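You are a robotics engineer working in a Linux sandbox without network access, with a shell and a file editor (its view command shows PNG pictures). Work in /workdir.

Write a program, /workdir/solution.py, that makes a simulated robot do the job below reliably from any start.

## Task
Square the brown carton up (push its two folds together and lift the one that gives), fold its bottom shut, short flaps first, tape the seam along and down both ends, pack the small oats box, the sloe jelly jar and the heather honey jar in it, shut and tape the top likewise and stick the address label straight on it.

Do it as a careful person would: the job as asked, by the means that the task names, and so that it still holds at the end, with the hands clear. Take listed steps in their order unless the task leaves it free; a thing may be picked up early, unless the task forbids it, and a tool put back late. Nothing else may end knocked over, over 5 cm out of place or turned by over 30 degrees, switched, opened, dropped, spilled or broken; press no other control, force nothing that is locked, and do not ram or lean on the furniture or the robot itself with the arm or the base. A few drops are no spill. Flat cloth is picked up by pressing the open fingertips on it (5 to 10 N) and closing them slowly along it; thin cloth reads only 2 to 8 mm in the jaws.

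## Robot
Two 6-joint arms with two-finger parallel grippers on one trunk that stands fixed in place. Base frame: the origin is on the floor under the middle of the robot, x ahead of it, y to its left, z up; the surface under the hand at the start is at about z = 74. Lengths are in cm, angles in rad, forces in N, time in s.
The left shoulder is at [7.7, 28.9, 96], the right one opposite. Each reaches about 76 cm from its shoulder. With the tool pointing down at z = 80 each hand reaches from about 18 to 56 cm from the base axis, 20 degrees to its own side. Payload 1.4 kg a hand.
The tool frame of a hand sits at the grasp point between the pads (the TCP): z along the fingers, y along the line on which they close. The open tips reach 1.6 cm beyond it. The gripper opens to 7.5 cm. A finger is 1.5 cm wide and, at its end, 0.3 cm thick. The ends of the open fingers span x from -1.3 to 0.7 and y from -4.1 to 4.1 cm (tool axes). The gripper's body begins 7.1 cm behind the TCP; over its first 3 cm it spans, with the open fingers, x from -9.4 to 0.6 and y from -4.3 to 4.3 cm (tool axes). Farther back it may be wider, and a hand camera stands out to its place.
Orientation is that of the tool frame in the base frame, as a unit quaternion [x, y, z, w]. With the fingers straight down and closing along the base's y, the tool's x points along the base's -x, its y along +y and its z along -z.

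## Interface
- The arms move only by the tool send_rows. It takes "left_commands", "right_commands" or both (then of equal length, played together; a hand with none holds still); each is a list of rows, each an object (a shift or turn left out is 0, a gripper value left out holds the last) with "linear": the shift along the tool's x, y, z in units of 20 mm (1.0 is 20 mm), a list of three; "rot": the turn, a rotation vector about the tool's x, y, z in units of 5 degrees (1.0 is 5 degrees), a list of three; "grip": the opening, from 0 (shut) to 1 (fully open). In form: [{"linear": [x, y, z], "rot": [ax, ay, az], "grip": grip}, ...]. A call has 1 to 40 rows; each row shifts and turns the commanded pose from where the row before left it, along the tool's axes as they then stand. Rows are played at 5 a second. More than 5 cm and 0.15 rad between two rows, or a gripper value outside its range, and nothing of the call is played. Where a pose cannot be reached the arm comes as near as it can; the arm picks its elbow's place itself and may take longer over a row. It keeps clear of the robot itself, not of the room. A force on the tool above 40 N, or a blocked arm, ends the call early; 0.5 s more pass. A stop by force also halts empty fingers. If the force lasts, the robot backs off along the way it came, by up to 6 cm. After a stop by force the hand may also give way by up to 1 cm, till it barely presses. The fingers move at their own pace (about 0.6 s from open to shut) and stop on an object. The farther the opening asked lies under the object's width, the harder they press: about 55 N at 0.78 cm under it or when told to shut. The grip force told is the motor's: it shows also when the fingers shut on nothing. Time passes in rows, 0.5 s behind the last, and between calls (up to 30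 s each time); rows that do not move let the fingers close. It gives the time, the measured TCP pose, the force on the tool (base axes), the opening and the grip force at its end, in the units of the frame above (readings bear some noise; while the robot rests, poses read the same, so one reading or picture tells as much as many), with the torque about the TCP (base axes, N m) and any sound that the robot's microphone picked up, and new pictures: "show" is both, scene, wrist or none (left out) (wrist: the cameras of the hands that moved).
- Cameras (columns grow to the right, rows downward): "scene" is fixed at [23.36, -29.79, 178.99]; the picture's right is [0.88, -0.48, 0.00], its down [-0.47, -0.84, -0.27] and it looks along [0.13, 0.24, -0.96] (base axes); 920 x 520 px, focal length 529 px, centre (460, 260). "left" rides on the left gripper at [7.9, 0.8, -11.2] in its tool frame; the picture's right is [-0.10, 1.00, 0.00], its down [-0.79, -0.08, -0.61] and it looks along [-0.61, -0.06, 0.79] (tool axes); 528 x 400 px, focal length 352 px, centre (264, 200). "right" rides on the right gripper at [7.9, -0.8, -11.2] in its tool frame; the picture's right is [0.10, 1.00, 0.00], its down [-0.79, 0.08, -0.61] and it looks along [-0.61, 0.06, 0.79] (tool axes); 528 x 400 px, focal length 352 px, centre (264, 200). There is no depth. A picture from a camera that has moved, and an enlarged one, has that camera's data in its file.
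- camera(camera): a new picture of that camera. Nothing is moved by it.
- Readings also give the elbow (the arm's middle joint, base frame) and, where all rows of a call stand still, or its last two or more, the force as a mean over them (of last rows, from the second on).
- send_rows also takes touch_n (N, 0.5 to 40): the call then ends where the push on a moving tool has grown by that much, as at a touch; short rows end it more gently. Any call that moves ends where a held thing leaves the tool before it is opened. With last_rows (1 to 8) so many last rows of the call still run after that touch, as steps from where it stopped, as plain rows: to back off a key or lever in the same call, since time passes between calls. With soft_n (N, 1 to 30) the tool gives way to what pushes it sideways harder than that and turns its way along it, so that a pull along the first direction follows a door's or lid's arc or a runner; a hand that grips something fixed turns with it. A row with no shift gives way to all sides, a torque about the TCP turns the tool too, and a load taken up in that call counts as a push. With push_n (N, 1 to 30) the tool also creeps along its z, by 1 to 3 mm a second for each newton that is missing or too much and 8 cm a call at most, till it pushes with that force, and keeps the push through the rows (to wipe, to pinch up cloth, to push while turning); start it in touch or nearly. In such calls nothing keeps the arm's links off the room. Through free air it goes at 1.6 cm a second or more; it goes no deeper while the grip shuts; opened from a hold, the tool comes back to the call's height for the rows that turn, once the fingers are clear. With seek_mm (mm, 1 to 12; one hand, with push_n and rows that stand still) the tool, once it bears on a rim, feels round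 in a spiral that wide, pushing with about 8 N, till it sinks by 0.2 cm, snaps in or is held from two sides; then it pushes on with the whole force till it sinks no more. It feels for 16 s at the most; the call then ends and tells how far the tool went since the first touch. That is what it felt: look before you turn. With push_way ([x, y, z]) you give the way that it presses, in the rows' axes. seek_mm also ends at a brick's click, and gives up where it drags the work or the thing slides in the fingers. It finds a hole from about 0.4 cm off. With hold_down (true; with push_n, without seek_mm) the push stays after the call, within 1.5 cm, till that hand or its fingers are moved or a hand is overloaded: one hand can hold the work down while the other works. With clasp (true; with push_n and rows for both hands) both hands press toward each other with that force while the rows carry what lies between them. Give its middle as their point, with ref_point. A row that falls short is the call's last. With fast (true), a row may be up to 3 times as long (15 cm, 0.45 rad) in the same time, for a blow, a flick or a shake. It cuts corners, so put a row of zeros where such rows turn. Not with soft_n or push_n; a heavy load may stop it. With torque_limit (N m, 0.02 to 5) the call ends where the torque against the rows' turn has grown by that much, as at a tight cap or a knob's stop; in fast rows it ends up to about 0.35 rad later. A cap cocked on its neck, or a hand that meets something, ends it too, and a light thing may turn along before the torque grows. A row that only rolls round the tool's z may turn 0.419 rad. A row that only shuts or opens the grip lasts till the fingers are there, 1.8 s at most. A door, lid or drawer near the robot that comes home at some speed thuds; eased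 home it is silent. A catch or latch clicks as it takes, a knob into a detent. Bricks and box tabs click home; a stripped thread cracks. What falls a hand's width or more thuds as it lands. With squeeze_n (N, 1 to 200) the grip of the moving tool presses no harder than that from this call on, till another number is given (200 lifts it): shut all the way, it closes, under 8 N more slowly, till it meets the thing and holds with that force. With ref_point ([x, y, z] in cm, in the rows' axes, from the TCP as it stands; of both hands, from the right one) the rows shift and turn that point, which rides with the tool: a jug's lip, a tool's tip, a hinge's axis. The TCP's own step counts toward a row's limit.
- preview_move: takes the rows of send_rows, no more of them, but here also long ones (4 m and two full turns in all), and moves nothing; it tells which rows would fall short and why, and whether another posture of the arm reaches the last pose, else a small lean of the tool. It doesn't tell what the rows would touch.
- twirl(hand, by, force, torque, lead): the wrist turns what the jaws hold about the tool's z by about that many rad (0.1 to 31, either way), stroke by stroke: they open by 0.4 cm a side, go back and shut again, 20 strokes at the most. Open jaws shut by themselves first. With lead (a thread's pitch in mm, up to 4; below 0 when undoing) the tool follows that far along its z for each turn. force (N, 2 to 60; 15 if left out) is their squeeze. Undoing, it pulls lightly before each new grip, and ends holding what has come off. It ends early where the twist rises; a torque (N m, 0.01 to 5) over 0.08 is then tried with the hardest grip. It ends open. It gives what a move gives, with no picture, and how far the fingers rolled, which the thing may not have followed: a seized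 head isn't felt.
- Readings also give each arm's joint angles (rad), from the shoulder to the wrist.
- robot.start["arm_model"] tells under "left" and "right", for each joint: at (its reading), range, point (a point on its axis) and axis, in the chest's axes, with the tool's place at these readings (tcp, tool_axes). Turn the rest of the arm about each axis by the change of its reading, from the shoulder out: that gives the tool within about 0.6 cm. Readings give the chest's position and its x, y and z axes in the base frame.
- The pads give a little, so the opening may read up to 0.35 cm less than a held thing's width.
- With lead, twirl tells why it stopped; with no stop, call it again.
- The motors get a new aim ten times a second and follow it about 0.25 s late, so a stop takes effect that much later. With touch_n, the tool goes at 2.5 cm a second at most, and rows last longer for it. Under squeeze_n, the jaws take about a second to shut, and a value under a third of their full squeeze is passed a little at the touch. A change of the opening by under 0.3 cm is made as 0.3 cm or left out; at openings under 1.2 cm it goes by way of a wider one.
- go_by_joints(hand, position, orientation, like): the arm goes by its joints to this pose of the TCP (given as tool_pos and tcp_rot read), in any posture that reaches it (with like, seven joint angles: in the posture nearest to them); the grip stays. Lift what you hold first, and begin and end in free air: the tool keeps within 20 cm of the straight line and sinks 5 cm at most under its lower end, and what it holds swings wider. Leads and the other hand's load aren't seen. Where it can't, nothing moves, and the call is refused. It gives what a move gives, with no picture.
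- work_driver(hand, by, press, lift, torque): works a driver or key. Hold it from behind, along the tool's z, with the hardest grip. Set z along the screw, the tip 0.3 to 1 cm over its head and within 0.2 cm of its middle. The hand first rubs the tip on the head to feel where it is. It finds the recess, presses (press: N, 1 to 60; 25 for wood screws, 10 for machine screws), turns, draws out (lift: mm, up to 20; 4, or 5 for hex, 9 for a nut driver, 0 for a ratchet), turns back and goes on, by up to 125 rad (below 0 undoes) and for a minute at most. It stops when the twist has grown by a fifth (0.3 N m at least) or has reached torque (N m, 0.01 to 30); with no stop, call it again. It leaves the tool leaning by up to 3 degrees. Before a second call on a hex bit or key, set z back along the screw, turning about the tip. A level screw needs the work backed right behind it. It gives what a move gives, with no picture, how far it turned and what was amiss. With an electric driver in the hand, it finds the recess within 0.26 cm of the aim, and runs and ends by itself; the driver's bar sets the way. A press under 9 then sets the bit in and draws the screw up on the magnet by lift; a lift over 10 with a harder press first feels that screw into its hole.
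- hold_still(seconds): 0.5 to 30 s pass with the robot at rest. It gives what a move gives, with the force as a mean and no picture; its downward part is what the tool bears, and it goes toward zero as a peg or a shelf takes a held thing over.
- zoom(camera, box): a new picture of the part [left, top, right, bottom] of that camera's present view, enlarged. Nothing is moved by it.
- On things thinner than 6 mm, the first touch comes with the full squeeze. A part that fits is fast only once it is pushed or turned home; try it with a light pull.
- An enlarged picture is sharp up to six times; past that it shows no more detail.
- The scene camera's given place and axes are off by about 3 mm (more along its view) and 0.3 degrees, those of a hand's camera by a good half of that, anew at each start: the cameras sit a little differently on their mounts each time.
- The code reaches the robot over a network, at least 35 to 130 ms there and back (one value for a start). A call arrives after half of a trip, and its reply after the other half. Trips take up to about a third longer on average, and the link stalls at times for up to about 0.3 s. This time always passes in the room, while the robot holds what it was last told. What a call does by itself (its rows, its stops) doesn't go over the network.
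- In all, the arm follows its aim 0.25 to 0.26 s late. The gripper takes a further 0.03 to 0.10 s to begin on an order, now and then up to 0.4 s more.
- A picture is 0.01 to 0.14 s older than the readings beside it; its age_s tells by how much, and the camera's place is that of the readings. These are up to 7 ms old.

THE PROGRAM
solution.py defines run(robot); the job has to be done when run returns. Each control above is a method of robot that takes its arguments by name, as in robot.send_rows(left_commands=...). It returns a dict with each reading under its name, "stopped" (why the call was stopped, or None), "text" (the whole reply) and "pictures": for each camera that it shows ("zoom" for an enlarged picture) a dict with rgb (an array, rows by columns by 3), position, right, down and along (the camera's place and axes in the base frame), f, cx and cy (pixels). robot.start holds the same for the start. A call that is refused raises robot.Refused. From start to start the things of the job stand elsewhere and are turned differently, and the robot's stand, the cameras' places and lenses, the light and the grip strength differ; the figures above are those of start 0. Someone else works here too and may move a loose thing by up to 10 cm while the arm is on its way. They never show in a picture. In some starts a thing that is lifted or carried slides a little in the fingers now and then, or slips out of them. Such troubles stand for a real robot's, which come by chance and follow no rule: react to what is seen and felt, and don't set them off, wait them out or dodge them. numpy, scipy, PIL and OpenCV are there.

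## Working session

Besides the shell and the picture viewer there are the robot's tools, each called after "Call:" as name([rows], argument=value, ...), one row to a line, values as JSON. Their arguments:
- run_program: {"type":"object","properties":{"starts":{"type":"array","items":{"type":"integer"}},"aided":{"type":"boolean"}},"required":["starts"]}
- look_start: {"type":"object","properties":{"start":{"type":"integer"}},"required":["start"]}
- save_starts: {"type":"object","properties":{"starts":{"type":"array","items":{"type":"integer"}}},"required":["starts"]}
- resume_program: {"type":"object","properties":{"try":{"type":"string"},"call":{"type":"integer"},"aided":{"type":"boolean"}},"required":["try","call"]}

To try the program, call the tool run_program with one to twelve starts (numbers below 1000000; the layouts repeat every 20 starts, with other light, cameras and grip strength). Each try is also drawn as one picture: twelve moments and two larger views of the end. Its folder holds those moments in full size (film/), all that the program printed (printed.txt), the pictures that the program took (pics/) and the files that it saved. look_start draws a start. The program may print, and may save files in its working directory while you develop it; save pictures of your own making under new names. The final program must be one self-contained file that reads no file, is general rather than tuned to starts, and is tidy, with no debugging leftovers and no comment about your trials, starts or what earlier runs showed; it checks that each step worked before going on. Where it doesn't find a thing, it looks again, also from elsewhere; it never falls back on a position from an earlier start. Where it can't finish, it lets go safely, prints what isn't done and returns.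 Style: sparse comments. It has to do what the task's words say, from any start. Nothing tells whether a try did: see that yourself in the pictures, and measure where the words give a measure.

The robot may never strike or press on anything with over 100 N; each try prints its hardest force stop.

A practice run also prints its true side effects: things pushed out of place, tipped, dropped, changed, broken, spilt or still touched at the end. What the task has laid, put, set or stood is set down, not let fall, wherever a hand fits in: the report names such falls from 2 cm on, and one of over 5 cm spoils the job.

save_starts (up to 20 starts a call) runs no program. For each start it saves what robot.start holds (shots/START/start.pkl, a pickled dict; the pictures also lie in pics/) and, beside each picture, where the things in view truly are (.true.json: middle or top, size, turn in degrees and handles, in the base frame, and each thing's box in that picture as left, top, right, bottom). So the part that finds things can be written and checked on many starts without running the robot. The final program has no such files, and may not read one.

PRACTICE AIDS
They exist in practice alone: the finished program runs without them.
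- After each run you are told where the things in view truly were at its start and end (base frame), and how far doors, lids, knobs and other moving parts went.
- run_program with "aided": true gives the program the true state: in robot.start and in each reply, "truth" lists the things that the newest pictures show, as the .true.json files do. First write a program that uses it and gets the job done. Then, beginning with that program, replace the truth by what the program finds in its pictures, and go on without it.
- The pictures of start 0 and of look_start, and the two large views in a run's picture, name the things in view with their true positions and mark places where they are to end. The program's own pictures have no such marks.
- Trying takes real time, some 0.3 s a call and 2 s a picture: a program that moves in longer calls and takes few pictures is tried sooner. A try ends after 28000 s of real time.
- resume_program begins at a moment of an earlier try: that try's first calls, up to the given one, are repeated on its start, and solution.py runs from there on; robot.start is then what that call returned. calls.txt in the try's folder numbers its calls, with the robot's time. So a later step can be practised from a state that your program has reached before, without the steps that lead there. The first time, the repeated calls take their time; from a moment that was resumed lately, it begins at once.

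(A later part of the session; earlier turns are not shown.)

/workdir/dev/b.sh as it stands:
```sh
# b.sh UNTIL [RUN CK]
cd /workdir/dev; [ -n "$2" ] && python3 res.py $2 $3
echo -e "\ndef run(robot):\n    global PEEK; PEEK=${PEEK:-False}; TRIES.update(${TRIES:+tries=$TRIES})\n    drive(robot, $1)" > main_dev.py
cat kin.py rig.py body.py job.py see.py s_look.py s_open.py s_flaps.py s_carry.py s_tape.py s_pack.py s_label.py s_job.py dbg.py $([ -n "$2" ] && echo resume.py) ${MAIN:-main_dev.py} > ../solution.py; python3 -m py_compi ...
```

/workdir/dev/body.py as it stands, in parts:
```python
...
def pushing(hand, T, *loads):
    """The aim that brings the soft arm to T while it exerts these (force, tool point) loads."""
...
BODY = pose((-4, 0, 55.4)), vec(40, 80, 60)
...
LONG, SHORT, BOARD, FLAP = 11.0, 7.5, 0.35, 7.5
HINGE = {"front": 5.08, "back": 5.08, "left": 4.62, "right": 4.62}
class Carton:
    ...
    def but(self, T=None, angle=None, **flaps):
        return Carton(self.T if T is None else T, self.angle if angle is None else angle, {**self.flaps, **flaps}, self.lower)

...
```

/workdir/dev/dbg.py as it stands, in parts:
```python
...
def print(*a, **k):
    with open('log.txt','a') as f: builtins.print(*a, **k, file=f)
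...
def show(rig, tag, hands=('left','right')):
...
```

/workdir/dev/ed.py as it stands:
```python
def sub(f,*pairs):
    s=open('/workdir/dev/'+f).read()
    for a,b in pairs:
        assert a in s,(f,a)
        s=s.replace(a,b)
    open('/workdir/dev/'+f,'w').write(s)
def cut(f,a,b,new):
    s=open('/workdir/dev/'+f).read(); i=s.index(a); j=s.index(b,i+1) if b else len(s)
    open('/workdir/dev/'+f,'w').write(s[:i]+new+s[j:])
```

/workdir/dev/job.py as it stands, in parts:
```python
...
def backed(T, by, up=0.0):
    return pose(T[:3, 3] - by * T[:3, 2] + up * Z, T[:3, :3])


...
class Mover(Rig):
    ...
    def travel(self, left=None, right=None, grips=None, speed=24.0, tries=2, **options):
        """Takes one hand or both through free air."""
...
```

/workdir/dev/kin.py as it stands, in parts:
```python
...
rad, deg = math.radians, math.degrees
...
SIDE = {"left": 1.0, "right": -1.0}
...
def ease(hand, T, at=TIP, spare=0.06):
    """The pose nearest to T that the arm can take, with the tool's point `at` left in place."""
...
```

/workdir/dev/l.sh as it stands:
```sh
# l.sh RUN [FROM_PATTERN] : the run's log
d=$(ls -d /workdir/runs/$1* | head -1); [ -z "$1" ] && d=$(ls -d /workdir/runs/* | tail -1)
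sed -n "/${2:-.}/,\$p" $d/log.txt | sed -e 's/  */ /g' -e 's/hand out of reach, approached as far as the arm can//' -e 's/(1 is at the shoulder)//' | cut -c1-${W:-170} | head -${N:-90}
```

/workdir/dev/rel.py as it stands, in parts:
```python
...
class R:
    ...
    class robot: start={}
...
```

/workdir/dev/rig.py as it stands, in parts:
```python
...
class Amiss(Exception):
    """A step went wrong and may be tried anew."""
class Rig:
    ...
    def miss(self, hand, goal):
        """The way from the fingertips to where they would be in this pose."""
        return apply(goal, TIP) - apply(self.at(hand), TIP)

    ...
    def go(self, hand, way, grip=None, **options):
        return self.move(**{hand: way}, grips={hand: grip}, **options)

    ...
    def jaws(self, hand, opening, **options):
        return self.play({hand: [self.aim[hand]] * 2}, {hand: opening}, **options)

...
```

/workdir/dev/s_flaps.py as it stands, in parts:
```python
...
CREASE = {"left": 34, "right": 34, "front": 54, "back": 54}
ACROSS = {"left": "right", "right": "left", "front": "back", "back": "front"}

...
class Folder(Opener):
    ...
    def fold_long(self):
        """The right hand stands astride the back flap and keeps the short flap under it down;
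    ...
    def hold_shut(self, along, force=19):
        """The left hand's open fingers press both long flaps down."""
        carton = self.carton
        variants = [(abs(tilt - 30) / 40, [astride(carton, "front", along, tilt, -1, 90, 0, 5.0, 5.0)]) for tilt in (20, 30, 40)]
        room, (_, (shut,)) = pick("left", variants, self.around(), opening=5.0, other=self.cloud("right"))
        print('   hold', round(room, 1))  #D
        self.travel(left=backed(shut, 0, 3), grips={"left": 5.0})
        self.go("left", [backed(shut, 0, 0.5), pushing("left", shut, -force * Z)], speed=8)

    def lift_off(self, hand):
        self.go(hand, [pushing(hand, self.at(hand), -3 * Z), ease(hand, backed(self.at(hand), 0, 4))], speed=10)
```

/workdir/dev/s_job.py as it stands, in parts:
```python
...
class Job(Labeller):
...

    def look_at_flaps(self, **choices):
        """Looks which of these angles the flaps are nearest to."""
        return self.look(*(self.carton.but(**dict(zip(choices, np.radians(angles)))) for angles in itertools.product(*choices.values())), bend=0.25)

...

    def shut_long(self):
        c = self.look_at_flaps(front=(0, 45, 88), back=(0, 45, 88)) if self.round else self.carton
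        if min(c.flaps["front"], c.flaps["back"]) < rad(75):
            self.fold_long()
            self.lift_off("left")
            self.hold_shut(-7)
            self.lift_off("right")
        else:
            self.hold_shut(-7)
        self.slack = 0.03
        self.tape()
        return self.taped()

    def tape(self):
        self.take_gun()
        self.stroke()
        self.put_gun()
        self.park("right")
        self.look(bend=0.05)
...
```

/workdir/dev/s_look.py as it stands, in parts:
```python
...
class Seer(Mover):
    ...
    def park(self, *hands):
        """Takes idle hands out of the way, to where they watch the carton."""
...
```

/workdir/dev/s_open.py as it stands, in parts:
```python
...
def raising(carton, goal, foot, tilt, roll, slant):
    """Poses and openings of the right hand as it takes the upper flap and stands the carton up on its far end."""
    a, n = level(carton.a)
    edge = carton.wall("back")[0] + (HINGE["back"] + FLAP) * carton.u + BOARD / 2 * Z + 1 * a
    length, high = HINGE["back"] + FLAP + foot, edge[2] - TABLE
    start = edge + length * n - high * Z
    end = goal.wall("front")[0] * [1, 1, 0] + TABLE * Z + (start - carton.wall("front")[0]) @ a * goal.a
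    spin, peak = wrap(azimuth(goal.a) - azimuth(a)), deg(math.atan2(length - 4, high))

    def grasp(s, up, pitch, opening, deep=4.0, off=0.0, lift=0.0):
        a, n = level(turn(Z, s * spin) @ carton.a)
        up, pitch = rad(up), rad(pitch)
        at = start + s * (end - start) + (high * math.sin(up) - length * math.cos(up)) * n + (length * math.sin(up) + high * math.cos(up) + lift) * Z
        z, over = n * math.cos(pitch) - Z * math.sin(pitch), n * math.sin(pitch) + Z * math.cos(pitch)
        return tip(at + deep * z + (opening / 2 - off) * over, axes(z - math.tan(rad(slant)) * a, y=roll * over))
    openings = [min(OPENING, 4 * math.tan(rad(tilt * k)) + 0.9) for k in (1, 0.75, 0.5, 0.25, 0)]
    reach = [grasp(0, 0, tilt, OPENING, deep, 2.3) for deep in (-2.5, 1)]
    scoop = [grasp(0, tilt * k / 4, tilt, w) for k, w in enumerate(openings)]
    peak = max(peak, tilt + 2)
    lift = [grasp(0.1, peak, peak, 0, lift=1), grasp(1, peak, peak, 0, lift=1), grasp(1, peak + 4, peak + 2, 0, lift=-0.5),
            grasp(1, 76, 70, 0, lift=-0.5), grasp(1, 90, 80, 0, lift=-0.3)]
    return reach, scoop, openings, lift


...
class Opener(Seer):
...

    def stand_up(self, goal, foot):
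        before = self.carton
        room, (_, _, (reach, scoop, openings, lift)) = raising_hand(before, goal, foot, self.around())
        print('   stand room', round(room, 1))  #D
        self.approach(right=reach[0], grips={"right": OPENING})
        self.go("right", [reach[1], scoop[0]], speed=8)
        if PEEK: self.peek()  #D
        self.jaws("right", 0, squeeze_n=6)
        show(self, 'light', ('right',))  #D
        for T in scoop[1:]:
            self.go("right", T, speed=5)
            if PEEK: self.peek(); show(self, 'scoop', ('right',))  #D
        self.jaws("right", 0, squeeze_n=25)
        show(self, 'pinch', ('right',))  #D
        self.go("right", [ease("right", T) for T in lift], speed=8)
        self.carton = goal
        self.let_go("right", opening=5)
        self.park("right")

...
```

```bash
cd /workdir/dev && N=30 W=150 ./l.sh 115 | tail -13
```

```text
 look#6 slr [0.67] d0.09 o[ 38.6 -23.7 81.3] yaw-103 th67 err[-0.3 0.4] 0 th-1 flaps 0 0 -0 -0 / -2 1 1 -0
 peek#9 o[ 38.6 -23.7 81.3] yaw-103 u[-0.97 0.23] th67 0 0 -0 -0 l[-21.6 22.8 19.9] r[3.3 6.2 8. ]
 [94.2] light | r [ 29.2 -25.2 88.7] e[0.2 0. 0.4] r1.1 F[1 2 0] w2.69
 peek#12 o[ 42. -23.8 83.4] yaw-105 u[-0.93 0.25] th58 0 -7 -0 -0 l[-20.4 13.4 28.5] r[ 4.3 6.1 10. ]
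 [96.0] scoop | r [ 32.2 -25.9 93.4] e[0.1 0.1 0.1] r1.2 F[-3 0 0] w1.71
 peek#15 o[ 44.3 -24.2 85.6] yaw-105 u[-0.84 0.22] th57 0 -5 -0 -0 l[-20.2 3.3 31.8] r[ 4.4 6.3 10. ]
 [98.2] scoop | r [ 36.8 -27. 97.3] e[0. 0.1 0.1] r1.2 F[-2 0 -2] w1.04
 peek#18 o[ 46.3 -24.3 87.5] yaw-104 u[-0.64 0.15] th55 0 -3 0 -0 l[-20.3 -9.8 30.7] r[4.6 6.3 9.9]
 [101.0] scoop | r [ 42.5 -28.3 100.4] e[0.1 0.1 0.4] r1.4 F[-1 0 -1] w0.34
 peek#21 o[ 50.1 -25.4 88.1] yaw-103 u[-0.51 0.11] th57 0 3 0 -0 l[-21. -18.2 30. ] r[4.3 6.1 9.9]
 [103.2] scoop | r [ 48.3 -29.6 101. ] e[-0.4 0.3 -0.1] r0.2 F[-3 1 -1] w0.34
 [104.6] pinch | r [ 48.3 -29.6 101. ] e[-0.4 0.3 -0.1] r0.2 F[-1 0 -2] w0.31
 look#24 slr [0.64 0.07] d0.10 o[ 39.6 -13.1 86.6] yaw-77 th65 err[-0.2 0.3] 0 th-1 flaps 0 1 -0 -1 / 2 -2 -1 -0
```

```bash
cd /workdir/dev && cat > p1.py <<'E'
from ed import *
cut('s_open.py','        show(self, \'light\'','        self.jaws("right", 0, squeeze_n=25)','''        self.go("right", scoop[1:], speed=5)
''')
sub('s_open.py',("reach, scoop, openings, lift","reach, scoop, lift"),
('''    def stand_up(self, goal, foot):
''','''    def stand_up(self, goal, foot):
        """The jaws close lightly while the flap turns into line with them, or the carton would slide away."""
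'''))
sub('s_flaps.py',('''        self.travel(left=backed(shut, 0, 3), grips={"left": 5.0})
        self.go("left", [backed(shut, 0, 0.5), pushing("left", shut, -force * Z)], speed=8)
''','''        ridge = FLAP * max(0, *(math.cos(carton.flaps[name]) for name in LONG_FLAPS))
        self.travel(left=ease("left", backed(shut, 0, 3 + ridge)), grips={"left": 5.0 + ridge / 2})
        self.go("left", backed(shut, 0, 0.5), speed=8)
        self.go("left", pushing("left", shut, -force * Z), grip=5.0, speed=8)
        self.carton = carton.but(**dict.fromkeys(HINGE, math.pi / 2))
        print('   held shut', self.miss('left', shut))  #D
'''),('ACROSS = {','LONG_FLAPS = "front", "back"\nACROSS = {'))
sub('s_job.py',('''    def look_at_flaps(self, **choices):''','''    def look_at_flaps(self, hands=SIDE, **choices):'''),("choices.values())), bend=0.25)","choices.values())), hands=hands, bend=0.25)"))
cut('s_job.py','    def shut_long(self):','        self.slack = 0.03','''    def shut_long(self):
        """Long flaps that have been down once spring up only half way, and need no more than pressing."""
        if self.round:
            c = self.look_at_flaps(front=(5, 55), back=(5, 55))
            self.carton = c.but(**{name: rad(50) for name in LONG_FLAPS if c.flaps[name] > rad(35)})
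        if min(self.carton.flaps[name] for name in LONG_FLAPS) < rad(35):
            self.fold_long()
            self.lift_off("left")
            self.hold_shut(-7)
            self.lift_off("right")
        else:
            self.hold_shut(-7)
        self.park("right")
        c = self.look_at_flaps(["right"], front=(15, 90), back=(15, 90))
        if min(c.flaps[name] for name in LONG_FLAPS) < rad(50):
            raise Amiss("a long flap is not down")
        self.carton = c.but(**dict.fromkeys(HINGE, math.pi / 2))
''')
E
python3 p1.py; TRIES=3 ./b.sh 20; cat > s.sh <<'E'
# s.sh RUN : troubles in all tries of a run
for d in /workdir/runs/$1*; do echo "## $(basename $d) $(grep -c . $d/log.txt) lines, last: $(grep '^-- ck' $d/log.txt | tail -1)"; awk '/^-- ck/{k=$3; n=0} /^==/{n++; if(n>1) print k": retry " $2 " " $NF} /AMISS|FAILED|! |wide search|thud/{print k":" $0}' $d/log.txt | tr -s ' ' | sed 's/the arm would meet the robot.s body/BODY/' | cut -c1-${W:-125} | head -${N:-8}; done
E
chmod +x s.sh
```

```text
built
```

Call:
run_program(starts=[42,43,44,45,46,48,49,52], aided=true)

```text
start 42: the program ran to its end; ended at 146 s after 109 calls; force stops 0; side effects: parcel right is still touched; parcel back is still touched; parcel left is still touched; parcel left top is still touched; picture: runs/116_start42/film.png
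truly, at the start (base frame, cm): brown carton middle [34.8, -13.6, 74.2], turned -87.0 degrees; small oats box middle [28.6, 32.1, 75.8], turned -26.0 degrees; brown carton inside top [30.4, -13.8, 81.8], turned -87.0 degrees; sloe jelly jar middle [22.2, 13.4, 77.1], turned 87.0 degrees; heather honey jar middle [35.9, 7.0, 77.1], turned -150.0 degrees; address label middle [44.8, 21.3, 81.5], turned -109.0 degrees; brown carton left wall middle [34.7, -10.0, 74.8], turned to 2.0 degrees (shut 90.0, open 0.0); brown carton left bottom flap middle [26.2, -10.5, 74.8], turned to 0.0 degrees (shut 90.0, open 0.0); brown carton front bottom flap middle [26.0, -14.0, 74.2], turned to 0.0 degrees (shut 90.0, open 0.0); brown carton left top flap middle [43.1, -9.6, 74.8], turned to 0.0 degrees (shut 90.0, open 0.0); brown carton front top flap middle [43.7, -13.1, 74.2], turned to 0.0 degrees (shut 90.0, open 0.0); label feeder middle [47.2, 20.5, 77.7], turned -109.0 degrees; brown carton back wall middle [35.6, -28.5, 75.1], turned to 178.0 degrees (shut 90.0, open 0.0); brown carton back bottom flap middle [26.7, -29.0, 75.1], turned to 0.0 degrees (shut 90.0, open 0.0); brown carton back top flap middle [44.5, -28.1, 75.1], turned to 0.0 degrees (shut 90.0, open 0.0); carton leaflet middle [67.3, -13.8, 87.3], turned -94.0 degrees
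truly, at the end (base frame, cm): brown carton middle [31.1, -13.2, 75.0], turned -97.0 degrees; small oats box middle [32.5, 27.2, 75.8], turned 98.0 degrees; brown carton inside top [26.5, -13.2, 82.6], turned -97.0 degrees; sloe jelly jar middle [27.6, 14.4, 77.1], turned 62.0 degrees; address label middle [44.8, 21.3, 81.5], turned -109.0 degrees; brown carton left wall middle [33.0, 1.6, 82.4], turned to 124.7 degrees (shut 90.0, open 0.0); brown carton right wall middle [30.1, -20.4, 81.0], turned to 124.7 degrees (shut 90.0, open 0.0); brown carton right top flap middle [38.5, -21.6, 81.0], turned to -0.0 degrees (shut 90.0, open 0.0); brown carton left bottom flap middle [24.6, 2.7, 82.3], turned to 0.0 degrees (shut 90.0, open 0.0); brown carton left top flap middle [41.4, 0.4, 82.6], turned to 1.9 degrees (shut 90.0, open 0.0); brown carton right bottom flap middle [21.7, -19.3, 80.9], turned to -0.0 degrees (shut 90.0, open 0.0); brown carton back wall middle [32.0, -5.7, 88.3], turned to 55.3 degrees (shut 90.0, open 0.0); brown carton back top flap middle [40.8, -6.8, 88.4], turned to 0.0 degrees (shut 90.0, open 0.0); brown carton back bottom flap middle [23.2, -4.5, 88.2], turned to 0.0 degrees (shut 90.0, open 0.0); brown carton front top flap middle [39.9, -14.4, 75.1], turned to 0.0 degrees (shut 90.0, open 0.0); brown carton front bottom flap middle [22.3, -12.0, 75.0], turned to 0.4 degrees (shut 90.0, open 0.0)
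truly, parts that move: brown carton left wall turns from 90 (shut) to 0 (open) degrees: 2 at the start, 2 to 124.7 on the way, 124.7 at the end; brown carton left bottom flap turns from 90 (shut) to 0 (open) degrees: 0 at the start, 0 to 0 on the way, 0 at the end; brown carton front bottom flap turns from 90 (shut) to 0 (open) degrees: 0 at the start, 0 to 0.4 on the way, 0.4 at the end; brown carton left top flap turns from 90 (shut) to 0 (open) degrees: 0 at the start, 0 to 1.9 on the way, 1.9 at the end; brown carton front top flap turns from 90 (shut) to 0 (open) degrees: 0 at the start, 0 to 0 on the way, 0 at the end; brown carton back wall turns from 90 (shut) to 0 (open) degrees: 178 at the start, 55.3 to 178 on the way, 55.3 at the end; brown carton back bottom flap turns from 90 (shut) to 0 (open) degrees: 0 at the start, 0 to 0 on the way, 0 at the end; brown carton back top flap turns from 90 (shut) to 0 (open) degrees: 0 at the start, 0 to 0 on the way, 0 at the end
CRASH 2 4)
  File "solution.py", line 1099, in best_place
    room = min(room, need(place))
                     ~~~~^^^^^^^
  File "solution.py", line 1162, in <lambda>
    return best_place(tube, [lambda c: self.lying_room(c, blocks), carrying, lambda c: raising_hand(c, goal, STILTS, blocks)[0]], 0.4)
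                                                                                       ~~~~~~~~~~~~^^^^^^^^^^^^^^^^^^^^^^^^^
  File "solution.py", line 1138, in raising_hand
    variants.append(((tilt - 45) / 30 + abs(slant) / 60, plan[0] + plan[1][::4] + plan[3][:2], plan))
                                                                                  ~~~~^^^
IndexError: tuple index out of range

start 43: the program ran to its end; ended at 150 s after 95 calls; force stops 0; side effects: parcel right is still touched; parcel back is still touched; parcel left is still touched; parcel left top is still touched; picture: runs/116_start43/film.png
truly, at the start (base frame, cm): brown carton middle [41.6, -11.0, 74.2], turned -82.0 degrees; small oats box middle [35.7, 31.1, 75.8], turned 81.0 degrees; brown carton inside top [37.1, -11.6, 81.8], turned -82.0 degrees; sloe jelly jar middle [40.1, 8.2, 77.1], turned -162.0 degrees; heather honey jar middle [53.6, 11.1, 77.1], turned -24.0 degrees; address label middle [46.5, 25.1, 81.5], turned -107.0 degrees; brown carton left bottom flap middle [32.7, -8.7, 74.8], turned to 0.0 degrees (shut 90.0, open 0.0); brown carton front bottom flap middle [32.8, -12.3, 74.2], turned to 0.0 degrees (shut 90.0, open 0.0); brown carton left wall middle [41.1, -7.5, 74.8], turned to 2.0 degrees (shut 90.0, open 0.0); brown carton back bottom flap middle [34.9, -27.1, 75.1], turned to 0.0 degrees (shut 90.0, open 0.0); label feeder middle [49.0, 24.3, 77.7], turned -107.0 degrees; brown carton back wall middle [43.7, -25.8, 75.1], turned to 178.0 degrees (shut 90.0, open 0.0); brown carton left top flap middle [49.5, -6.3, 74.8], turned to 0.0 degrees (shut 90.0, open 0.0); brown carton front top flap middle [50.4, -9.7, 74.2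], turned to 0.0 degrees (shut 90.0, open 0.0); brown carton back top flap middle [52.5, -24.6, 75.1], turned to 0.0 degrees (shut 90.0, open 0.0)
truly, at the end (base frame, cm): brown carton middle [41.4, -11.2, 74.7], turned -85.0 degrees; small oats box middle [33.4, 27.7, 75.8], turned 100.0 degrees; brown carton inside top [37.0, -12.0, 82.4], turned -85.0 degrees; sloe jelly jar middle [40.8, 37.8, 77.1], turned -112.0 degrees; heather honey jar middle [30.9, 15.2, 77.1], turned 91.0 degrees; address label middle [46.5, 25.1, 81.5], turned -107.0 degrees; brown carton left wall middle [40.1, 2.9, 82.3], turned to 116.2 degrees (shut 90.0, open 0.0); brown carton right wall middle [42.2, -19.3, 81.3], turned to 116.2 degrees (shut 90.0, open 0.0); brown carton left bottom flap middle [31.6, 2.1, 82.2], turned to -0.0 degrees (shut 90.0, open 0.0); brown carton right top flap middle [50.7, -18.5, 81.3], turned to -0.0 degrees (shut 90.0, open 0.0); brown carton left top flap middle [48.5, 3.5, 82.4], turned to 3.3 degrees (shut 90.0, open 0.0); brown carton right bottom flap middle [33.7, -20.2, 81.3], turned to -0.0 degrees (shut 90.0, open 0.0); brown carton back wall middle [40.8, -5.3, 88.9], turned to 63.8 degrees (shut 90.0, open 0.0); brown carton back top flap middle [49.7, -4.4, 88.9], turned to -0.0 degrees (shut 90.0, open 0.0); brown carton back bottom flap middle [32.0, -6.1, 88.8], turned to 0.0 degrees (shut 90.0, open 0.0); brown carton front bottom flap middle [32.6, -12.1, 74.7], turned to 0.3 degrees (shut 90.0, open 0.0)
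truly, parts that move: brown carton left bottom flap turns from 90 (shut) to 0 (open) degrees: 0 at the start, 0 to 0 on the way, -0 at the end; brown carton front bottom flap turns from 90 (shut) to 0 (open) degrees: 0 at the start, 0 to 0.3 on the way, 0.3 at the end; brown carton left wall turns from 90 (shut) to 0 (open) degrees: 2 at the start, 2 to 116.2 on the way, 116.2 at the end; brown carton back bottom flap turns from 90 (shut) to 0 (open) degrees: 0 at the start, 0 to 0 on the way, 0 at the end; brown carton back wall turns from 90 (shut) to 0 (open) degrees: 178 at the start, 63.8 to 178 on the way, 63.8 at the end; brown carton left top flap turns from 90 (shut) to 0 (open) degrees: 0 at the start, 0 to 3.3 on the way, 3.3 at the end; brown carton front top flap turns from 90 (shut) to 0 (open) degrees: 0 at the start, 0 to 0.2 on the way, 0.2 at the end; brown carton back top flap turns from 90 (shut) to 0 (open) degrees: 0 at the start, 0 to 0 on the way, -0 at the end
CRASH 2 4)
  File "solution.py", line 1099, in best_place
    room = min(room, need(place))
                     ~~~~^^^^^^^
  File "solution.py", line 1162, in <lambda>
    return best_place(tube, [lambda c: self.lying_room(c, blocks), carrying, lambda c: raising_hand(c, goal, STILTS, blocks)[0]], 0.4)
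                                                                                       ~~~~~~~~~~~~^^^^^^^^^^^^^^^^^^^^^^^^^
  File "solution.py", line 1138, in raising_hand
    variants.append(((tilt - 45) / 30 + abs(slant) / 60, plan[0] + plan[1][::4] + plan[3][:2], plan))
                                                                                  ~~~~^^^
IndexError: tuple index out of range

start 44: the program ran to its end; ended at 147 s after 107 calls; force stops 0; side effects: parcel right is still touched; parcel back is still touched; parcel left is still touched; parcel left top is still touched; picture: runs/116_start44/film.png
truly, at the start (base frame, cm): brown carton middle [38.0, -22.9, 74.2], turned -79.0 degrees; small oats box middle [22.5, 12.3, 75.8], turned -65.0 degrees; brown carton inside top [33.6, -23.7, 81.8], turned -79.0 degrees; sloe jelly jar middle [34.3, 1.7, 77.1], turned 156.0 degrees; heather honey jar middle [20.8, -5.6, 77.1], turned -68.0 degrees; address label middle [48.3, 9.3, 81.5], turned -104.0 degrees; brown carton left bottom flap middle [29.0, -21.0, 74.8], turned to 0.0 degrees (shut 90.0, open 0.0); brown carton front bottom flap middle [29.3, -24.5, 74.2], turned to 0.0 degrees (shut 90.0, open 0.0); brown carton left wall middle [37.3, -19.4, 74.8], turned to 2.0 degrees (shut 90.0, open 0.0); brown carton back bottom flap middle [32.1, -39.3, 75.1], turned to 0.0 degrees (shut 90.0, open 0.0); brown carton back wall middle [40.8, -37.6, 75.1], turned to 178.0 degrees (shut 90.0, open 0.0); label feeder middle [50.8, 8.7, 77.7], turned -104.0 degrees; brown carton left top flap middle [45.7, -17.8, 74.8], turned to 0.0 degrees (shut 90.0, open 0.0); brown carton front top flap middle [46.7, -21.2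, 74.2], turned to 0.0 degrees (shut 90.0, open 0.0); brown carton back top flap middle [49.5, -35.9, 75.1], turned to 0.0 degrees (shut 90.0, open 0.0); carton leaflet middle [67.5, -23.6, 87.3], turned -76.0 degrees
truly, at the end (base frame, cm): brown carton middle [33.3, -19.8, 75.1], turned -86.0 degrees; small oats box middle [29.9, 19.8, 75.8], turned -21.0 degrees; brown carton inside top [28.9, -20.8, 82.7], turned -86.0 degrees; sloe jelly jar middle [26.6, 9.8, 77.1], turned 160.0 degrees; heather honey jar middle [41.8, 22.3, 77.1], turned -49.0 degrees; address label middle [48.3, 9.3, 81.5], turned -104.0 degrees; brown carton left wall middle [32.2, -4.7, 82.5], turned to 127.1 degrees (shut 90.0, open 0.0); brown carton right wall middle [33.8, -26.9, 80.8], turned to 127.1 degrees (shut 90.0, open 0.0); brown carton right top flap middle [42.3, -26.3, 80.9], turned to -0.0 degrees (shut 90.0, open 0.0); brown carton left bottom flap middle [23.7, -5.3, 82.4], turned to 0.0 degrees (shut 90.0, open 0.0); brown carton left top flap middle [40.7, -4.2, 82.6], turned to 1.8 degrees (shut 90.0, open 0.0); brown carton right bottom flap middle [25.3, -27.5, 80.8], turned to -0.0 degrees (shut 90.0, open 0.0); brown carton back wall middle [32.7, -11.8, 88.2], turned to 52.9 degrees (shut 90.0, open 0.0); brown carton back top flap middle [41.5, -11.2, 88.2], turned to 0.0 degrees (shut 90.0, open 0.0); brown carton front top flap middle [42.2, -19.2, 75.2], turned to 0.0 degrees (shut 90.0, open 0.0); brown carton back bottom flap middle [23.8, -12.5, 88.1], turned to 0.0 degrees (shut 90.0, open 0.0)
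truly, parts that move: brown carton left bottom flap turns from 90 (shut) to 0 (open) degrees: 0 at the start, 0 to 0 on the way, 0 at the end; brown carton front bottom flap turns from 90 (shut) to 0 (open) degrees: 0 at the start, 0 to 0.2 on the way, 0.2 at the end; brown carton left wall turns from 90 (shut) to 0 (open) degrees: 2 at the start, 2 to 127.1 on the way, 127.1 at the end; brown carton back bottom flap turns from 90 (shut) to 0 (open) degrees: 0 at the start, 0 to 0 on the way, 0 at the end; brown carton back wall turns from 90 (shut) to 0 (open) degrees: 178 at the start, 52.9 to 178 on the way, 52.9 at the end; brown carton left top flap turns from 90 (shut) to 0 (open) degrees: 0 at the start, 0 to 1.8 on the way, 1.8 at the end; brown carton front top flap turns from 90 (shut) to 0 (open) degrees: 0 at the start, 0 to 0 on the way, 0 at the end; brown carton back top flap turns from 90 (shut) to 0 (open) degrees: 0 at the start, 0 to 0 on the way, 0 at the end
CRASH 2 4)
  File "solution.py", line 1099, in best_place
    room = min(room, need(place))
                     ~~~~^^^^^^^
  File "solution.py", line 1162, in <lambda>
    return best_place(tube, [lambda c: self.lying_room(c, blocks), carrying, lambda c: raising_hand(c, goal, STILTS, blocks)[0]], 0.4)
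                                                                                       ~~~~~~~~~~~~^^^^^^^^^^^^^^^^^^^^^^^^^
  File "solution.py", line 1138, in raising_hand
    variants.append(((tilt - 45) / 30 + abs(slant) / 60, plan[0] + plan[1][::4] + plan[3][:2], plan))
                                                                                  ~~~~^^^
IndexError: tuple index out of range

start 45: the program ran to its end; ended at 175 s after 131 calls; force stops 1, the hardest at 40 N; side effects: parcel left is still touched; picture: runs/116_start45/film.png
truly, at the start (base frame, cm): brown carton middle [26.2, -29.3, 74.2], turned -81.0 degrees; small oats box middle [33.4, -0.5, 75.8], turned -38.0 degrees; sloe jelly jar middle [21.3, 6.8, 77.1], turned -121.0 degrees; heather honey jar middle [33.5, 17.6, 77.1], turned -169.0 degrees; address label middle [51.1, 2.1, 81.5], turned -78.0 degrees; brown carton left top flap middle [34.0, -24.5, 74.8], turned to 0.0 degrees (shut 90.0, open 0.0); brown carton left wall middle [25.7, -25.9, 74.8], turned to 2.0 degrees (shut 90.0, open 0.0); brown carton front top flap middle [35.0, -27.9, 74.2], turned to 0.0 degrees (shut 90.0, open 0.0); brown carton left bottom flap middle [17.3, -27.2, 74.8], turned to 0.0 degrees (shut 90.0, open 0.0); brown carton back top flap middle [37.4, -42.7, 75.1], turned to 0.0 degrees (shut 90.0, open 0.0); brown carton back wall middle [28.7, -44.1, 75.1], turned to 178.0 degrees (shut 90.0, open 0.0); brown carton back bottom flap middle [19.9, -45.6, 75.1], turned to 0.0 degrees (shut 90.0, open 0.0); label feeder middle [53.6, 2.6, 77.7], turned -78.0 degrees; carton leaflet middle [63.5, -31.6, 87.3], turned -90.0 degrees; red tape gun middle [39.6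, -64.5, 76.9], turned 15.0 degrees
truly, at the end (base frame, cm): brown carton middle [27.5, -26.7, 74.2], turned -90.0 degrees; small oats box middle [42.4, 15.0, 75.8], turned 20.0 degrees; brown carton inside top [23.1, -26.7, 81.8], turned -90.0 degrees; sloe jelly jar middle [27.3, 9.9, 77.1], turned -146.0 degrees; heather honey jar middle [33.5, 17.6, 77.1], turned -169.0 degrees; address label middle [51.1, 2.1, 81.5], turned -78.0 degrees; brown carton left wall middle [27.5, -23.2, 74.8], turned to 2.1 degrees (shut 90.0, open 0.0); brown carton left top flap middle [36.0, -23.1, 74.9], turned to -0.2 degrees (shut 90.0, open 0.0); brown carton front top flap middle [36.4, -26.6, 74.2], turned to 0.6 degrees (shut 90.0, open 0.0); brown carton left bottom flap middle [19.0, -23.2, 74.9], turned to -1.0 degrees (shut 90.0, open 0.0); brown carton back wall middle [27.6, -41.7, 75.1], turned to 177.9 degrees (shut 90.0, open 0.0); brown carton back bottom flap middle [18.7, -41.7, 75.1], turned to 0.1 degrees (shut 90.0, open 0.0); brown carton front bottom flap middle [18.6, -26.7, 74.2], turned to 0.9 degrees (shut 90.0, open 0.0); brown carton back top flap middle [36.5, -41.6, 75.1], turned to 0.0 degrees (shut 90.0, open 0.0); label feeder middle [53.6, 2.6, 77.7], turned -78.0 degrees; red tape gun middle [39.6, -64.5, 76.9], turned 15.0 degrees
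truly, parts that move: brown carton left top flap turns from 90 (shut) to 0 (open) degrees: 0 at the start, -0.2 to 0 on the way, -0.2 at the end; brown carton left wall turns from 90 (shut) to 0 (open) degrees: 2 at the start, 2 to 15.5 on the way, 2.1 at the end; brown carton front top flap turns from 90 (shut) to 0 (open) degrees: 0 at the start, 0 to 0.6 on the way, 0.6 at the end; brown carton left bottom flap turns from 90 (shut) to 0 (open) degrees: 0 at the start, -1.6 to 0 on the way, -1 at the end; brown carton back top flap turns from 90 (shut) to 0 (open) degrees: 0 at the start, 0 to 0 on the way, 0 at the end; brown carton back wall turns from 90 (shut) to 0 (open) degrees: 178 at the start, 164.5 to 178 on the way, 177.9 at the end; brown carton back bottom flap turns from 90 (shut) to 0 (open) degrees: 0 at the start, 0 to 8.6 on the way, 0.1 at the end; brown carton front bottom flap turns from 90 (shut) to 0 (open) degrees: 0 at the start, 0 to 2.7 on the way, 0.9 at the end
CRASH 2 4)
  File "solution.py", line 1099, in best_place
    room = min(room, need(place))
                     ~~~~^^^^^^^
  File "solution.py", line 1162, in <lambda>
    return best_place(tube, [lambda c: self.lying_room(c, blocks), carrying, lambda c: raising_hand(c, goal, STILTS, blocks)[0]], 0.4)
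                                                                                       ~~~~~~~~~~~~^^^^^^^^^^^^^^^^^^^^^^^^^
  File "solution.py", line 1138, in raising_hand
    variants.append(((tilt - 45) / 30 + abs(slant) / 60, plan[0] + plan[1][::4] + plan[3][:2], plan))
                                                                                  ~~~~^^^
IndexError: tuple index out of range

start 46: the program ran to its end; ended at 95 s after 57 calls; force stops 0; side effects: parcel right is still touched; parcel back is still touched; parcel left top is still touched; picture: runs/116_start46/film.png
truly, at the start (base frame, cm): brown carton middle [29.2, -5.2, 74.2], turned -91.0 degrees; small oats box middle [39.5, 27.8, 75.8], turned 75.0 degrees; brown carton inside top [24.8, -5.1, 81.8], turned -91.0 degrees; sloe jelly jar middle [32.4, 11.4, 77.1], turned 141.0 degrees; heather honey jar middle [23.5, 15.5, 77.1], turned -40.0 degrees; address label middle [55.0, 18.5, 81.5], turned -126.0 degrees; brown carton left wall middle [29.3, -1.7, 74.8], turned to 2.0 degrees (shut 90.0, open 0.0); brown carton left bottom flap middle [20.8, -1.6, 74.8], turned to 0.0 degrees (shut 90.0, open 0.0); brown carton front bottom flap middle [20.4, -5.1, 74.2], turned to 0.0 degrees (shut 90.0, open 0.0); brown carton back wall middle [29.1, -20.2, 75.1], turned to 178.0 degrees (shut 90.0, open 0.0); brown carton left top flap middle [37.8, -1.7, 74.8], turned to 0.0 degrees (shut 90.0, open 0.0); brown carton front top flap middle [38.1, -5.3, 74.2], turned to 0.0 degrees (shut 90.0, open 0.0); brown carton back bottom flap middle [20.2, -20.1, 75.1], turned to 0.0 degrees (shut 90.0, open 0.0); brown carton back top flap middle [38.0, -20.2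, 75.1], turned to 0.0 degrees (shut 90.0, open 0.0); label feeder middle [57.1, 17.0, 77.7], turned -126.0 degrees
truly, at the end (base frame, cm): brown carton middle [28.7, -7.0, 75.0], turned -89.0 degrees; small oats box middle [39.5, 27.8, 75.8], turned 75.0 degrees; brown carton inside top [24.2, -7.6, 82.6], turned -89.0 degrees; heather honey jar middle [23.5, 15.5, 77.1], turned -40.0 degrees; address label middle [55.0, 18.5, 81.5], turned -126.0 degrees; brown carton left wall middle [28.5, 7.8, 82.4], turned to 123.5 degrees (shut 90.0, open 0.0); brown carton right wall middle [28.8, -14.4, 81.0], turned to 123.5 degrees (shut 90.0, open 0.0); brown carton right top flap middle [37.3, -14.3, 81.0], turned to -0.0 degrees (shut 90.0, open 0.0); brown carton left top flap middle [37.0, 7.6, 82.6], turned to 5.8 degrees (shut 90.0, open 0.0); brown carton left bottom flap middle [20.0, 7.7, 82.4], turned to 0.0 degrees (shut 90.0, open 0.0); brown carton back wall middle [28.6, 0.4, 88.4], turned to 56.5 degrees (shut 90.0, open 0.0); brown carton back top flap middle [37.5, 0.5, 88.5], turned to -1.3 degrees (shut 90.0, open 0.0); brown carton right bottom flap middle [20.3, -14.5, 81.0], turned to -0.0 degrees (shut 90.0, open 0.0); brown carton front top flap middle [37.6, -6.9, 75.0], turned to 0.1 degrees (shut 90.0, open 0.0); brown carton back bottom flap middle [19.7, 0.3, 88.4], turned to 0.0 degrees (shut 90.0, open 0.0); brown carton front bottom flap middle [19.8, -7.1, 75.0], turned to 0.1 degrees (shut 90.0, open 0.0)
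truly, parts that move: brown carton left wall turns from 90 (shut) to 0 (open) degrees: 2 at the start, 2 to 123.5 on the way, 123.5 at the end; brown carton left bottom flap turns from 90 (shut) to 0 (open) degrees: 0 at the start, 0 to 0 on the way, 0 at the end; brown carton front bottom flap turns from 90 (shut) to 0 (open) degrees: 0 at the start, 0 to 0.1 on the way, 0.1 at the end; brown carton back wall turns from 90 (shut) to 0 (open) degrees: 178 at the start, 56.5 to 178 on the way, 56.5 at the end; brown carton left top flap turns from 90 (shut) to 0 (open) degrees: 0 at the start, 0 to 5.8 on the way, 5.8 at the end; brown carton front top flap turns from 90 (shut) to 0 (open) degrees: 0 at the start, 0 to 0.1 on the way, 0.1 at the end; brown carton back bottom flap turns from 90 (shut) to 0 (open) degrees: 0 at the start, 0 to 0 on the way, 0 at the end; brown carton back top flap turns from 90 (shut) to 0 (open) degrees: 0 at the start, -1.3 to 0 on the way, -1.3 at the end
CRASH 2 4)
  File "solution.py", line 1099, in best_place
    room = min(room, need(place))
                     ~~~~^^^^^^^
  File "solution.py", line 1162, in <lambda>
    return best_place(tube, [lambda c: self.lying_room(c, blocks), carrying, lambda c: raising_hand(c, goal, STILTS, blocks)[0]], 0.4)
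                                                                                       ~~~~~~~~~~~~^^^^^^^^^^^^^^^^^^^^^^^^^
  File "solution.py", line 1138, in raising_hand
    variants.append(((tilt - 45) / 30 + abs(slant) / 60, plan[0] + plan[1][::4] + plan[3][:2], plan))
                                                                                  ~~~~^^^
IndexError: tuple index out of range

start 48: the program ran to its end; ended at 145 s after 107 calls; force stops 0; side effects: parcel right is still touched; parcel back is still touched; parcel left is still touched; parcel left top is still touched; picture: runs/116_start48/film.png
truly, at the start (base frame, cm): brown carton middle [42.9, -22.2, 74.2], turned -76.0 degrees; small oats box middle [49.9, -3.3, 75.8], turned 52.0 degrees; brown carton inside top [38.6, -23.3, 81.8], turned -76.0 degrees; sloe jelly jar middle [31.3, 8.4, 77.1], turned -130.0 degrees; heather honey jar middle [43.7, 8.4, 77.1], turned -165.0 degrees; address label middle [59.7, 12.2, 81.5], turned -55.0 degrees; brown carton left bottom flap middle [33.8, -20.9, 74.8], turned to 0.0 degrees (shut 90.0, open 0.0); brown carton front bottom flap middle [34.3, -24.4, 74.2], turned to 0.0 degrees (shut 90.0, open 0.0); brown carton left wall middle [42.0, -18.8, 74.8], turned to 2.0 degrees (shut 90.0, open 0.0); brown carton left top flap middle [50.2, -16.7, 74.8], turned to 0.0 degrees (shut 90.0, open 0.0); brown carton front top flap middle [51.5, -20.0, 74.2], turned to 0.0 degrees (shut 90.0, open 0.0); brown carton back bottom flap middle [38.0, -38.9, 75.1], turned to 0.0 degrees (shut 90.0, open 0.0); brown carton back wall middle [46.6, -36.7, 75.1], turned to 178.0 degrees (shut 90.0, open 0.0); brown carton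 back top flap middle [55.2, -34.5, 75.1], turned to 0.0 degrees (shut 90.0, open 0.0)
truly, at the end (base frame, cm): brown carton middle [38.4, -22.6, 75.1], turned -86.0 degrees; small oats box middle [44.3, 24.8, 75.8], turned 179.0 degrees; brown carton inside top [34.0, -23.5, 82.7], turned -86.0 degrees; sloe jelly jar middle [34.6, 22.5, 77.1], turned -105.0 degrees; heather honey jar middle [41.8, 15.0, 77.1], turned -156.0 degrees; address label middle [59.7, 12.2, 81.5], turned -55.0 degrees; brown carton left wall middle [37.4, -7.5, 82.5], turned to 127.2 degrees (shut 90.0, open 0.0); brown carton right wall middle [38.8, -29.6, 80.8], turned to 127.2 degrees (shut 90.0, open 0.0); brown carton right bottom flap middle [30.4, -30.2, 80.7], turned to -0.0 degrees (shut 90.0, open 0.0); brown carton left bottom flap middle [29.0, -8.0, 82.4], turned to 0.0 degrees (shut 90.0, open 0.0); brown carton left top flap middle [45.9, -6.9, 82.5], turned to 0.1 degrees (shut 90.0, open 0.0); brown carton back wall middle [37.8, -14.5, 88.1], turned to 52.8 degrees (shut 90.0, open 0.0); brown carton right top flap middle [47.3, -29.1, 80.9], turned to -0.0 degrees (shut 90.0, open 0.0); brown carton back bottom flap middle [29.0, -15.1, 88.1], turned to 0.0 degrees (shut 90.0, open 0.0); brown carton front bottom flap middle [29.6, -23.1, 75.1], turned to 0.8 degrees (shut 90.0, open 0.0); brown carton back top flap middle [46.7, -14.0, 88.2], turned to 0.0 degrees (shut 90.0, open 0.0)
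truly, parts that move: brown carton left bottom flap turns from 90 (shut) to 0 (open) degrees: 0 at the start, 0 to 0 on the way, 0 at the end; brown carton front bottom flap turns from 90 (shut) to 0 (open) degrees: 0 at the start, 0 to 0.8 on the way, 0.8 at the end; brown carton left wall turns from 90 (shut) to 0 (open) degrees: 2 at the start, 2 to 127.2 on the way, 127.2 at the end; brown carton left top flap turns from 90 (shut) to 0 (open) degrees: 0 at the start, 0 to 0.1 on the way, 0.1 at the end; brown carton front top flap turns from 90 (shut) to 0 (open) degrees: 0 at the start, 0 to 0 on the way, 0 at the end; brown carton back bottom flap turns from 90 (shut) to 0 (open) degrees: 0 at the start, 0 to 0 on the way, 0 at the end; brown carton back wall turns from 90 (shut) to 0 (open) degrees: 178 at the start, 52.8 to 178 on the way, 52.8 at the end; brown carton back top flap turns from 90 (shut) to 0 (open) degrees: 0 at the start, 0 to 0 on the way, 0 at the end
CRASH 2 4)
  File "solution.py", line 1099, in best_place
    room = min(room, need(place))
                     ~~~~^^^^^^^
  File "solution.py", line 1162, in <lambda>
    return best_place(tube, [lambda c: self.lying_room(c, blocks), carrying, lambda c: raising_hand(c, goal, STILTS, blocks)[0]], 0.4)
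                                                                                       ~~~~~~~~~~~~^^^^^^^^^^^^^^^^^^^^^^^^^
  File "solution.py", line 1138, in raising_hand
    variants.append(((tilt - 45) / 30 + abs(slant) / 60, plan[0] + plan[1][::4] + plan[3][:2], plan))
                                                                                  ~~~~^^^
IndexError: tuple index out of range

start 49: the program ran to its end; ended at 143 s after 114 calls; force stops 0; side effects: parcel right is still touched; parcel back is still touched; parcel left is still touched; parcel left top is still touched; picture: runs/116_start49/film.png
truly, at the start (base frame, cm): brown carton middle [43.7, -22.5, 74.2], turned -68.0 degrees; small oats box middle [35.0, 12.3, 75.8], turned 74.0 degrees; brown carton inside top [39.6, -24.2, 81.8], turned -68.0 degrees; sloe jelly jar middle [29.6, -1.8, 77.1], turned -122.0 degrees; heather honey jar middle [41.3, 0.0, 77.1], turned -61.0 degrees; address label middle [55.3, 7.7, 81.5], turned -96.0 degrees; brown carton left bottom flap middle [34.5, -22.5, 74.8], turned to 0.0 degrees (shut 90.0, open 0.0); brown carton front bottom flap middle [35.5, -25.9, 74.2], turned to 0.0 degrees (shut 90.0, open 0.0); brown carton left wall middle [42.4, -19.3, 74.8], turned to 2.0 degrees (shut 90.0, open 0.0); brown carton back bottom flap middle [41.1, -39.7, 75.1], turned to 0.0 degrees (shut 90.0, open 0.0); brown carton left top flap middle [50.3, -16.1, 74.8], turned to 0.0 degrees (shut 90.0, open 0.0); brown carton front top flap middle [51.9, -19.2, 74.2], turned to 0.0 degrees (shut 90.0, open 0.0); brown carton back wall middle [49.4, -36.4, 75.1], turned to 178.0 degrees (shut 90.0, open 0.0); brown carton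 back top flap middle [57.6, -33.1, 75.1], turned to 0.0 degrees (shut 90.0, open 0.0); label feeder middle [57.9, 7.4, 77.7], turned -96.0 degrees
truly, at the end (base frame, cm): brown carton middle [36.6, -23.6, 75.3], turned -79.0 degrees; small oats box middle [33.7, 22.5, 75.8], turned 159.0 degrees; brown carton inside top [32.3, -25.2, 82.9], turned -79.0 degrees; heather honey jar middle [43.7, 12.4, 77.1], turned -36.0 degrees; address label middle [55.3, 7.7, 81.5], turned -96.0 degrees; brown carton left wall middle [33.6, -8.5, 82.5], turned to 130.6 degrees (shut 90.0, open 0.0); brown carton right wall middle [37.9, -30.3, 80.7], turned to 130.6 degrees (shut 90.0, open 0.0); brown carton right bottom flap middle [29.5, -31.9, 80.5], turned to -0.0 degrees (shut 90.0, open 0.0); brown carton left bottom flap middle [25.3, -10.1, 82.4], turned to 0.0 degrees (shut 90.0, open 0.0); brown carton left top flap middle [42.0, -7.0, 82.7], turned to 1.4 degrees (shut 90.0, open 0.0); brown carton right top flap middle [46.2, -28.7, 80.7], turned to -0.0 degrees (shut 90.0, open 0.0); brown carton back wall middle [34.8, -15.2, 87.9], turned to 49.4 degrees (shut 90.0, open 0.0); brown carton back bottom flap middle [26.1, -16.9, 87.8], turned to 0.0 degrees (shut 90.0, open 0.0); brown carton front bottom flap middle [27.9, -25.3, 75.2], turned to 0.5 degrees (shut 90.0, open 0.0); brown carton back top flap middle [43.6, -13.5, 88.0], turned to 0.0 degrees (shut 90.0, open 0.0); brown carton front top flap middle [45.4, -22.0, 75.4], turned to 0.0 degrees (shut 90.0, open 0.0)
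truly, parts that move: brown carton left bottom flap turns from 90 (shut) to 0 (open) degrees: 0 at the start, 0 to 0 on the way, 0 at the end; brown carton front bottom flap turns from 90 (shut) to 0 (open) degrees: 0 at the start, 0 to 0.5 on the way, 0.5 at the end; brown carton left wall turns from 90 (shut) to 0 (open) degrees: 2 at the start, 2 to 130.6 on the way, 130.6 at the end; brown carton back bottom flap turns from 90 (shut) to 0 (open) degrees: 0 at the start, 0 to 0 on the way, 0 at the end; brown carton left top flap turns from 90 (shut) to 0 (open) degrees: 0 at the start, 0 to 1.4 on the way, 1.4 at the end; brown carton front top flap turns from 90 (shut) to 0 (open) degrees: 0 at the start, 0 to 0 on the way, 0 at the end; brown carton back wall turns from 90 (shut) to 0 (open) degrees: 178 at the start, 49.4 to 178 on the way, 49.4 at the end; brown carton back top flap turns from 90 (shut) to 0 (open) degrees: 0 at the start, 0 to 0 on the way, 0 at the end
CRASH 2 4)
  File "solution.py", line 1099, in best_place
    room = min(room, need(place))
                     ~~~~^^^^^^^
  File "solution.py", line 1162, in <lambda>
    return best_place(tube, [lambda c: self.lying_room(c, blocks), carrying, lambda c: raising_hand(c, goal, STILTS, blocks)[0]], 0.4)
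                                                                                       ~~~~~~~~~~~~^^^^^^^^^^^^^^^^^^^^^^^^^
  File "solution.py", line 1138, in raising_hand
    variants.append(((tilt - 45) / 30 + abs(slant) / 60, plan[0] + plan[1][::4] + plan[3][:2], plan))
                                                                                  ~~~~^^^
IndexError: tuple index out of range

start 52: the program ran to its end; ended at 70 s after 49 calls; force stops 0; side effects: none; picture: runs/116_start52/film.png
truly, at the start (base frame, cm): brown carton middle [49.4, -14.4, 74.2], turned -58.0 degrees; small oats box middle [70.7, 4.4, 75.8], turned -80.0 degrees; brown carton inside top [45.6, -16.7, 81.8], turned -58.0 degrees; sloe jelly jar middle [41.1, 7.0, 77.1], turned 58.0 degrees; heather honey jar middle [41.6, 19.0, 77.1], turned 121.0 degrees; address label middle [55.5, 17.2, 81.5], turned -78.0 degrees; brown carton left bottom flap middle [40.4, -15.9, 74.8], turned to 0.0 degrees (shut 90.0, open 0.0); brown carton front bottom flap middle [41.9, -19.0, 74.2], turned to 0.0 degrees (shut 90.0, open 0.0); brown carton left wall middle [47.6, -11.4, 74.8], turned to 2.0 degrees (shut 90.0, open 0.0); brown carton left top flap middle [54.8, -6.9, 74.8], turned to 0.0 degrees (shut 90.0, open 0.0); brown carton front top flap middle [57.0, -9.7, 74.2], turned to 0.0 degrees (shut 90.0, open 0.0); brown carton back bottom flap middle [49.8, -31.8, 75.1], turned to 0.0 degrees (shut 90.0, open 0.0); brown carton back wall middle [57.3, -27.1, 75.1], turned to 178.0 degrees (shut 90.0, open 0.0); brown carton back top flap middle [64.9, -22.4, 75.1], turned to 0.0 degrees (shut 90.0, open 0.0); label feeder middle [58.0, 17.8,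 77.7], turned -78.0 degrees
truly, at the end (base frame, cm): brown carton middle [49.4, -14.4, 74.2], turned -58.0 degrees; small oats box middle [70.7, 4.4, 75.8], turned -80.0 degrees; brown carton inside top [45.6, -16.7, 81.8], turned -58.0 degrees; sloe jelly jar middle [39.0, 29.4, 77.1], turned 88.0 degrees; heather honey jar middle [41.6, 19.0, 77.1], turned 121.0 degrees; address label middle [55.5, 17.2, 81.5], turned -78.0 degrees; label feeder middle [58.0, 17.8, 77.7], turned -78.0 degrees; brown carton back bottom flap middle [49.8, -31.8, 75.1], turned to 0.0 degrees (shut 90.0, open 0.0); brown carton right bottom flap middle [52.0, -34.5, 74.4], turned to -0.0 degrees (shut 90.0, open 0.0); brown carton front bottom flap middle [41.9, -19.0, 74.2], turned to 0.0 degrees (shut 90.0, open 0.0); brown carton left bottom flap middle [40.4, -15.9, 74.8], turned to 0.0 degrees (shut 90.0, open 0.0); brown carton back wall middle [57.3, -27.1, 75.1], turned to 178.0 degrees (shut 90.0, open 0.0); brown carton left wall middle [47.6, -11.4, 74.8], turned to 2.0 degrees (shut 90.0, open 0.0); red tape gun middle [59.1, -59.6, 76.9], turned 27.0 degrees; brown carton back top flap middle [64.9, -22.4, 75.1], turned to 0.0 degrees (shut 90.0, open 0.0); brown carton left top flap middle [54.8, -6.9, 74.8], turned to 0.0 degrees (shut 90.0, open 0.0)
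truly, parts that move: brown carton left bottom flap turns from 90 (shut) to 0 (open) degrees: 0 at the start, 0 to 0 on the way, 0 at the end; brown carton front bottom flap turns from 90 (shut) to 0 (open) degrees: 0 at the start, 0 to 0 on the way, 0 at the end; brown carton left wall turns from 90 (shut) to 0 (open) degrees: 2 at the start, 2 to 2 on the way, 2 at the end; brown carton left top flap turns from 90 (shut) to 0 (open) degrees: 0 at the start, 0 to 0 on the way, 0 at the end; brown carton front top flap turns from 90 (shut) to 0 (open) degrees: 0 at the start, 0 to 0 on the way, 0 at the end; brown carton back bottom flap turns from 90 (shut) to 0 (open) degrees: 0 at the start, 0 to 0 on the way, 0 at the end; brown carton back wall turns from 90 (shut) to 0 (open) degrees: 178 at the start, 178 to 178 on the way, 178 at the end; brown carton back top flap turns from 90 (shut) to 0 (open) degrees: 0 at the start, 0 to 0 on the way, 0 at the end
FAILED 1 make room it did not work
```

```bash
cd /workdir/dev && ./s.sh 116
```

```text
## 116_start42 40 lines, last: -- ck 2 call 86 real 137
## 116_start43 38 lines, last: -- ck 2 call 84 real 157
1: ! tight way 0.0 ('left', 'reach:1.8')
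## 116_start44 41 lines, last: -- ck 2 call 83 real 137
1: ! tight way 0.3 ('left', 'stand:1.4')
## 116_start45 63 lines, last: -- ck 2 call 64 real 102
2: ! stop 106.6 out of reach ["left hand out of reach, approached as far as the arm can: row 9 (row 9: BODY; short by 0.8 cm 
2: ! stop 107.4 out of reach ["left hand out of reach, approached as far as the arm can: row 1 (row 1: BODY; short by 0.4 cm 
2: ! stop 108.2 out of reach ["left hand out of reach, approached as far as the arm can: row 1 (row 1: BODY; short by 0.4 cm 
2: ! stop 109.1 out of reach ["left hand out of reach, approached as far as the arm can: row 1 (row 1: BODY; short by 0.5 cm 
2: ! stop 110.0 out of reach ["left hand out of reach, approached as far as the arm can: row 1 (row 1: BODY; short by 0.7 cm 
2: retry open_up t118
2: ! stop 131.2 out of reach ["left hand out of reach, approached as far as the arm can: row 1 (row 1: BODY; short by 0.5 cm 
2: ! stop 133.9 stopped in row 3 (right hand): the force on the tool passed its limit at 40 N (the readings are from after th
## 116_start46 25 lines, last: -- ck 2 call 46 real 102
## 116_start48 40 lines, last: -- ck 2 call 83 real 128
## 116_start49 42 lines, last: -- ck 2 call 90 real 132
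## 116_start52 23 lines, last: -- ck 1 call 23 real 54
1: retry prepare t68
1: retry prepare t68
1:FAILED it did not work
```

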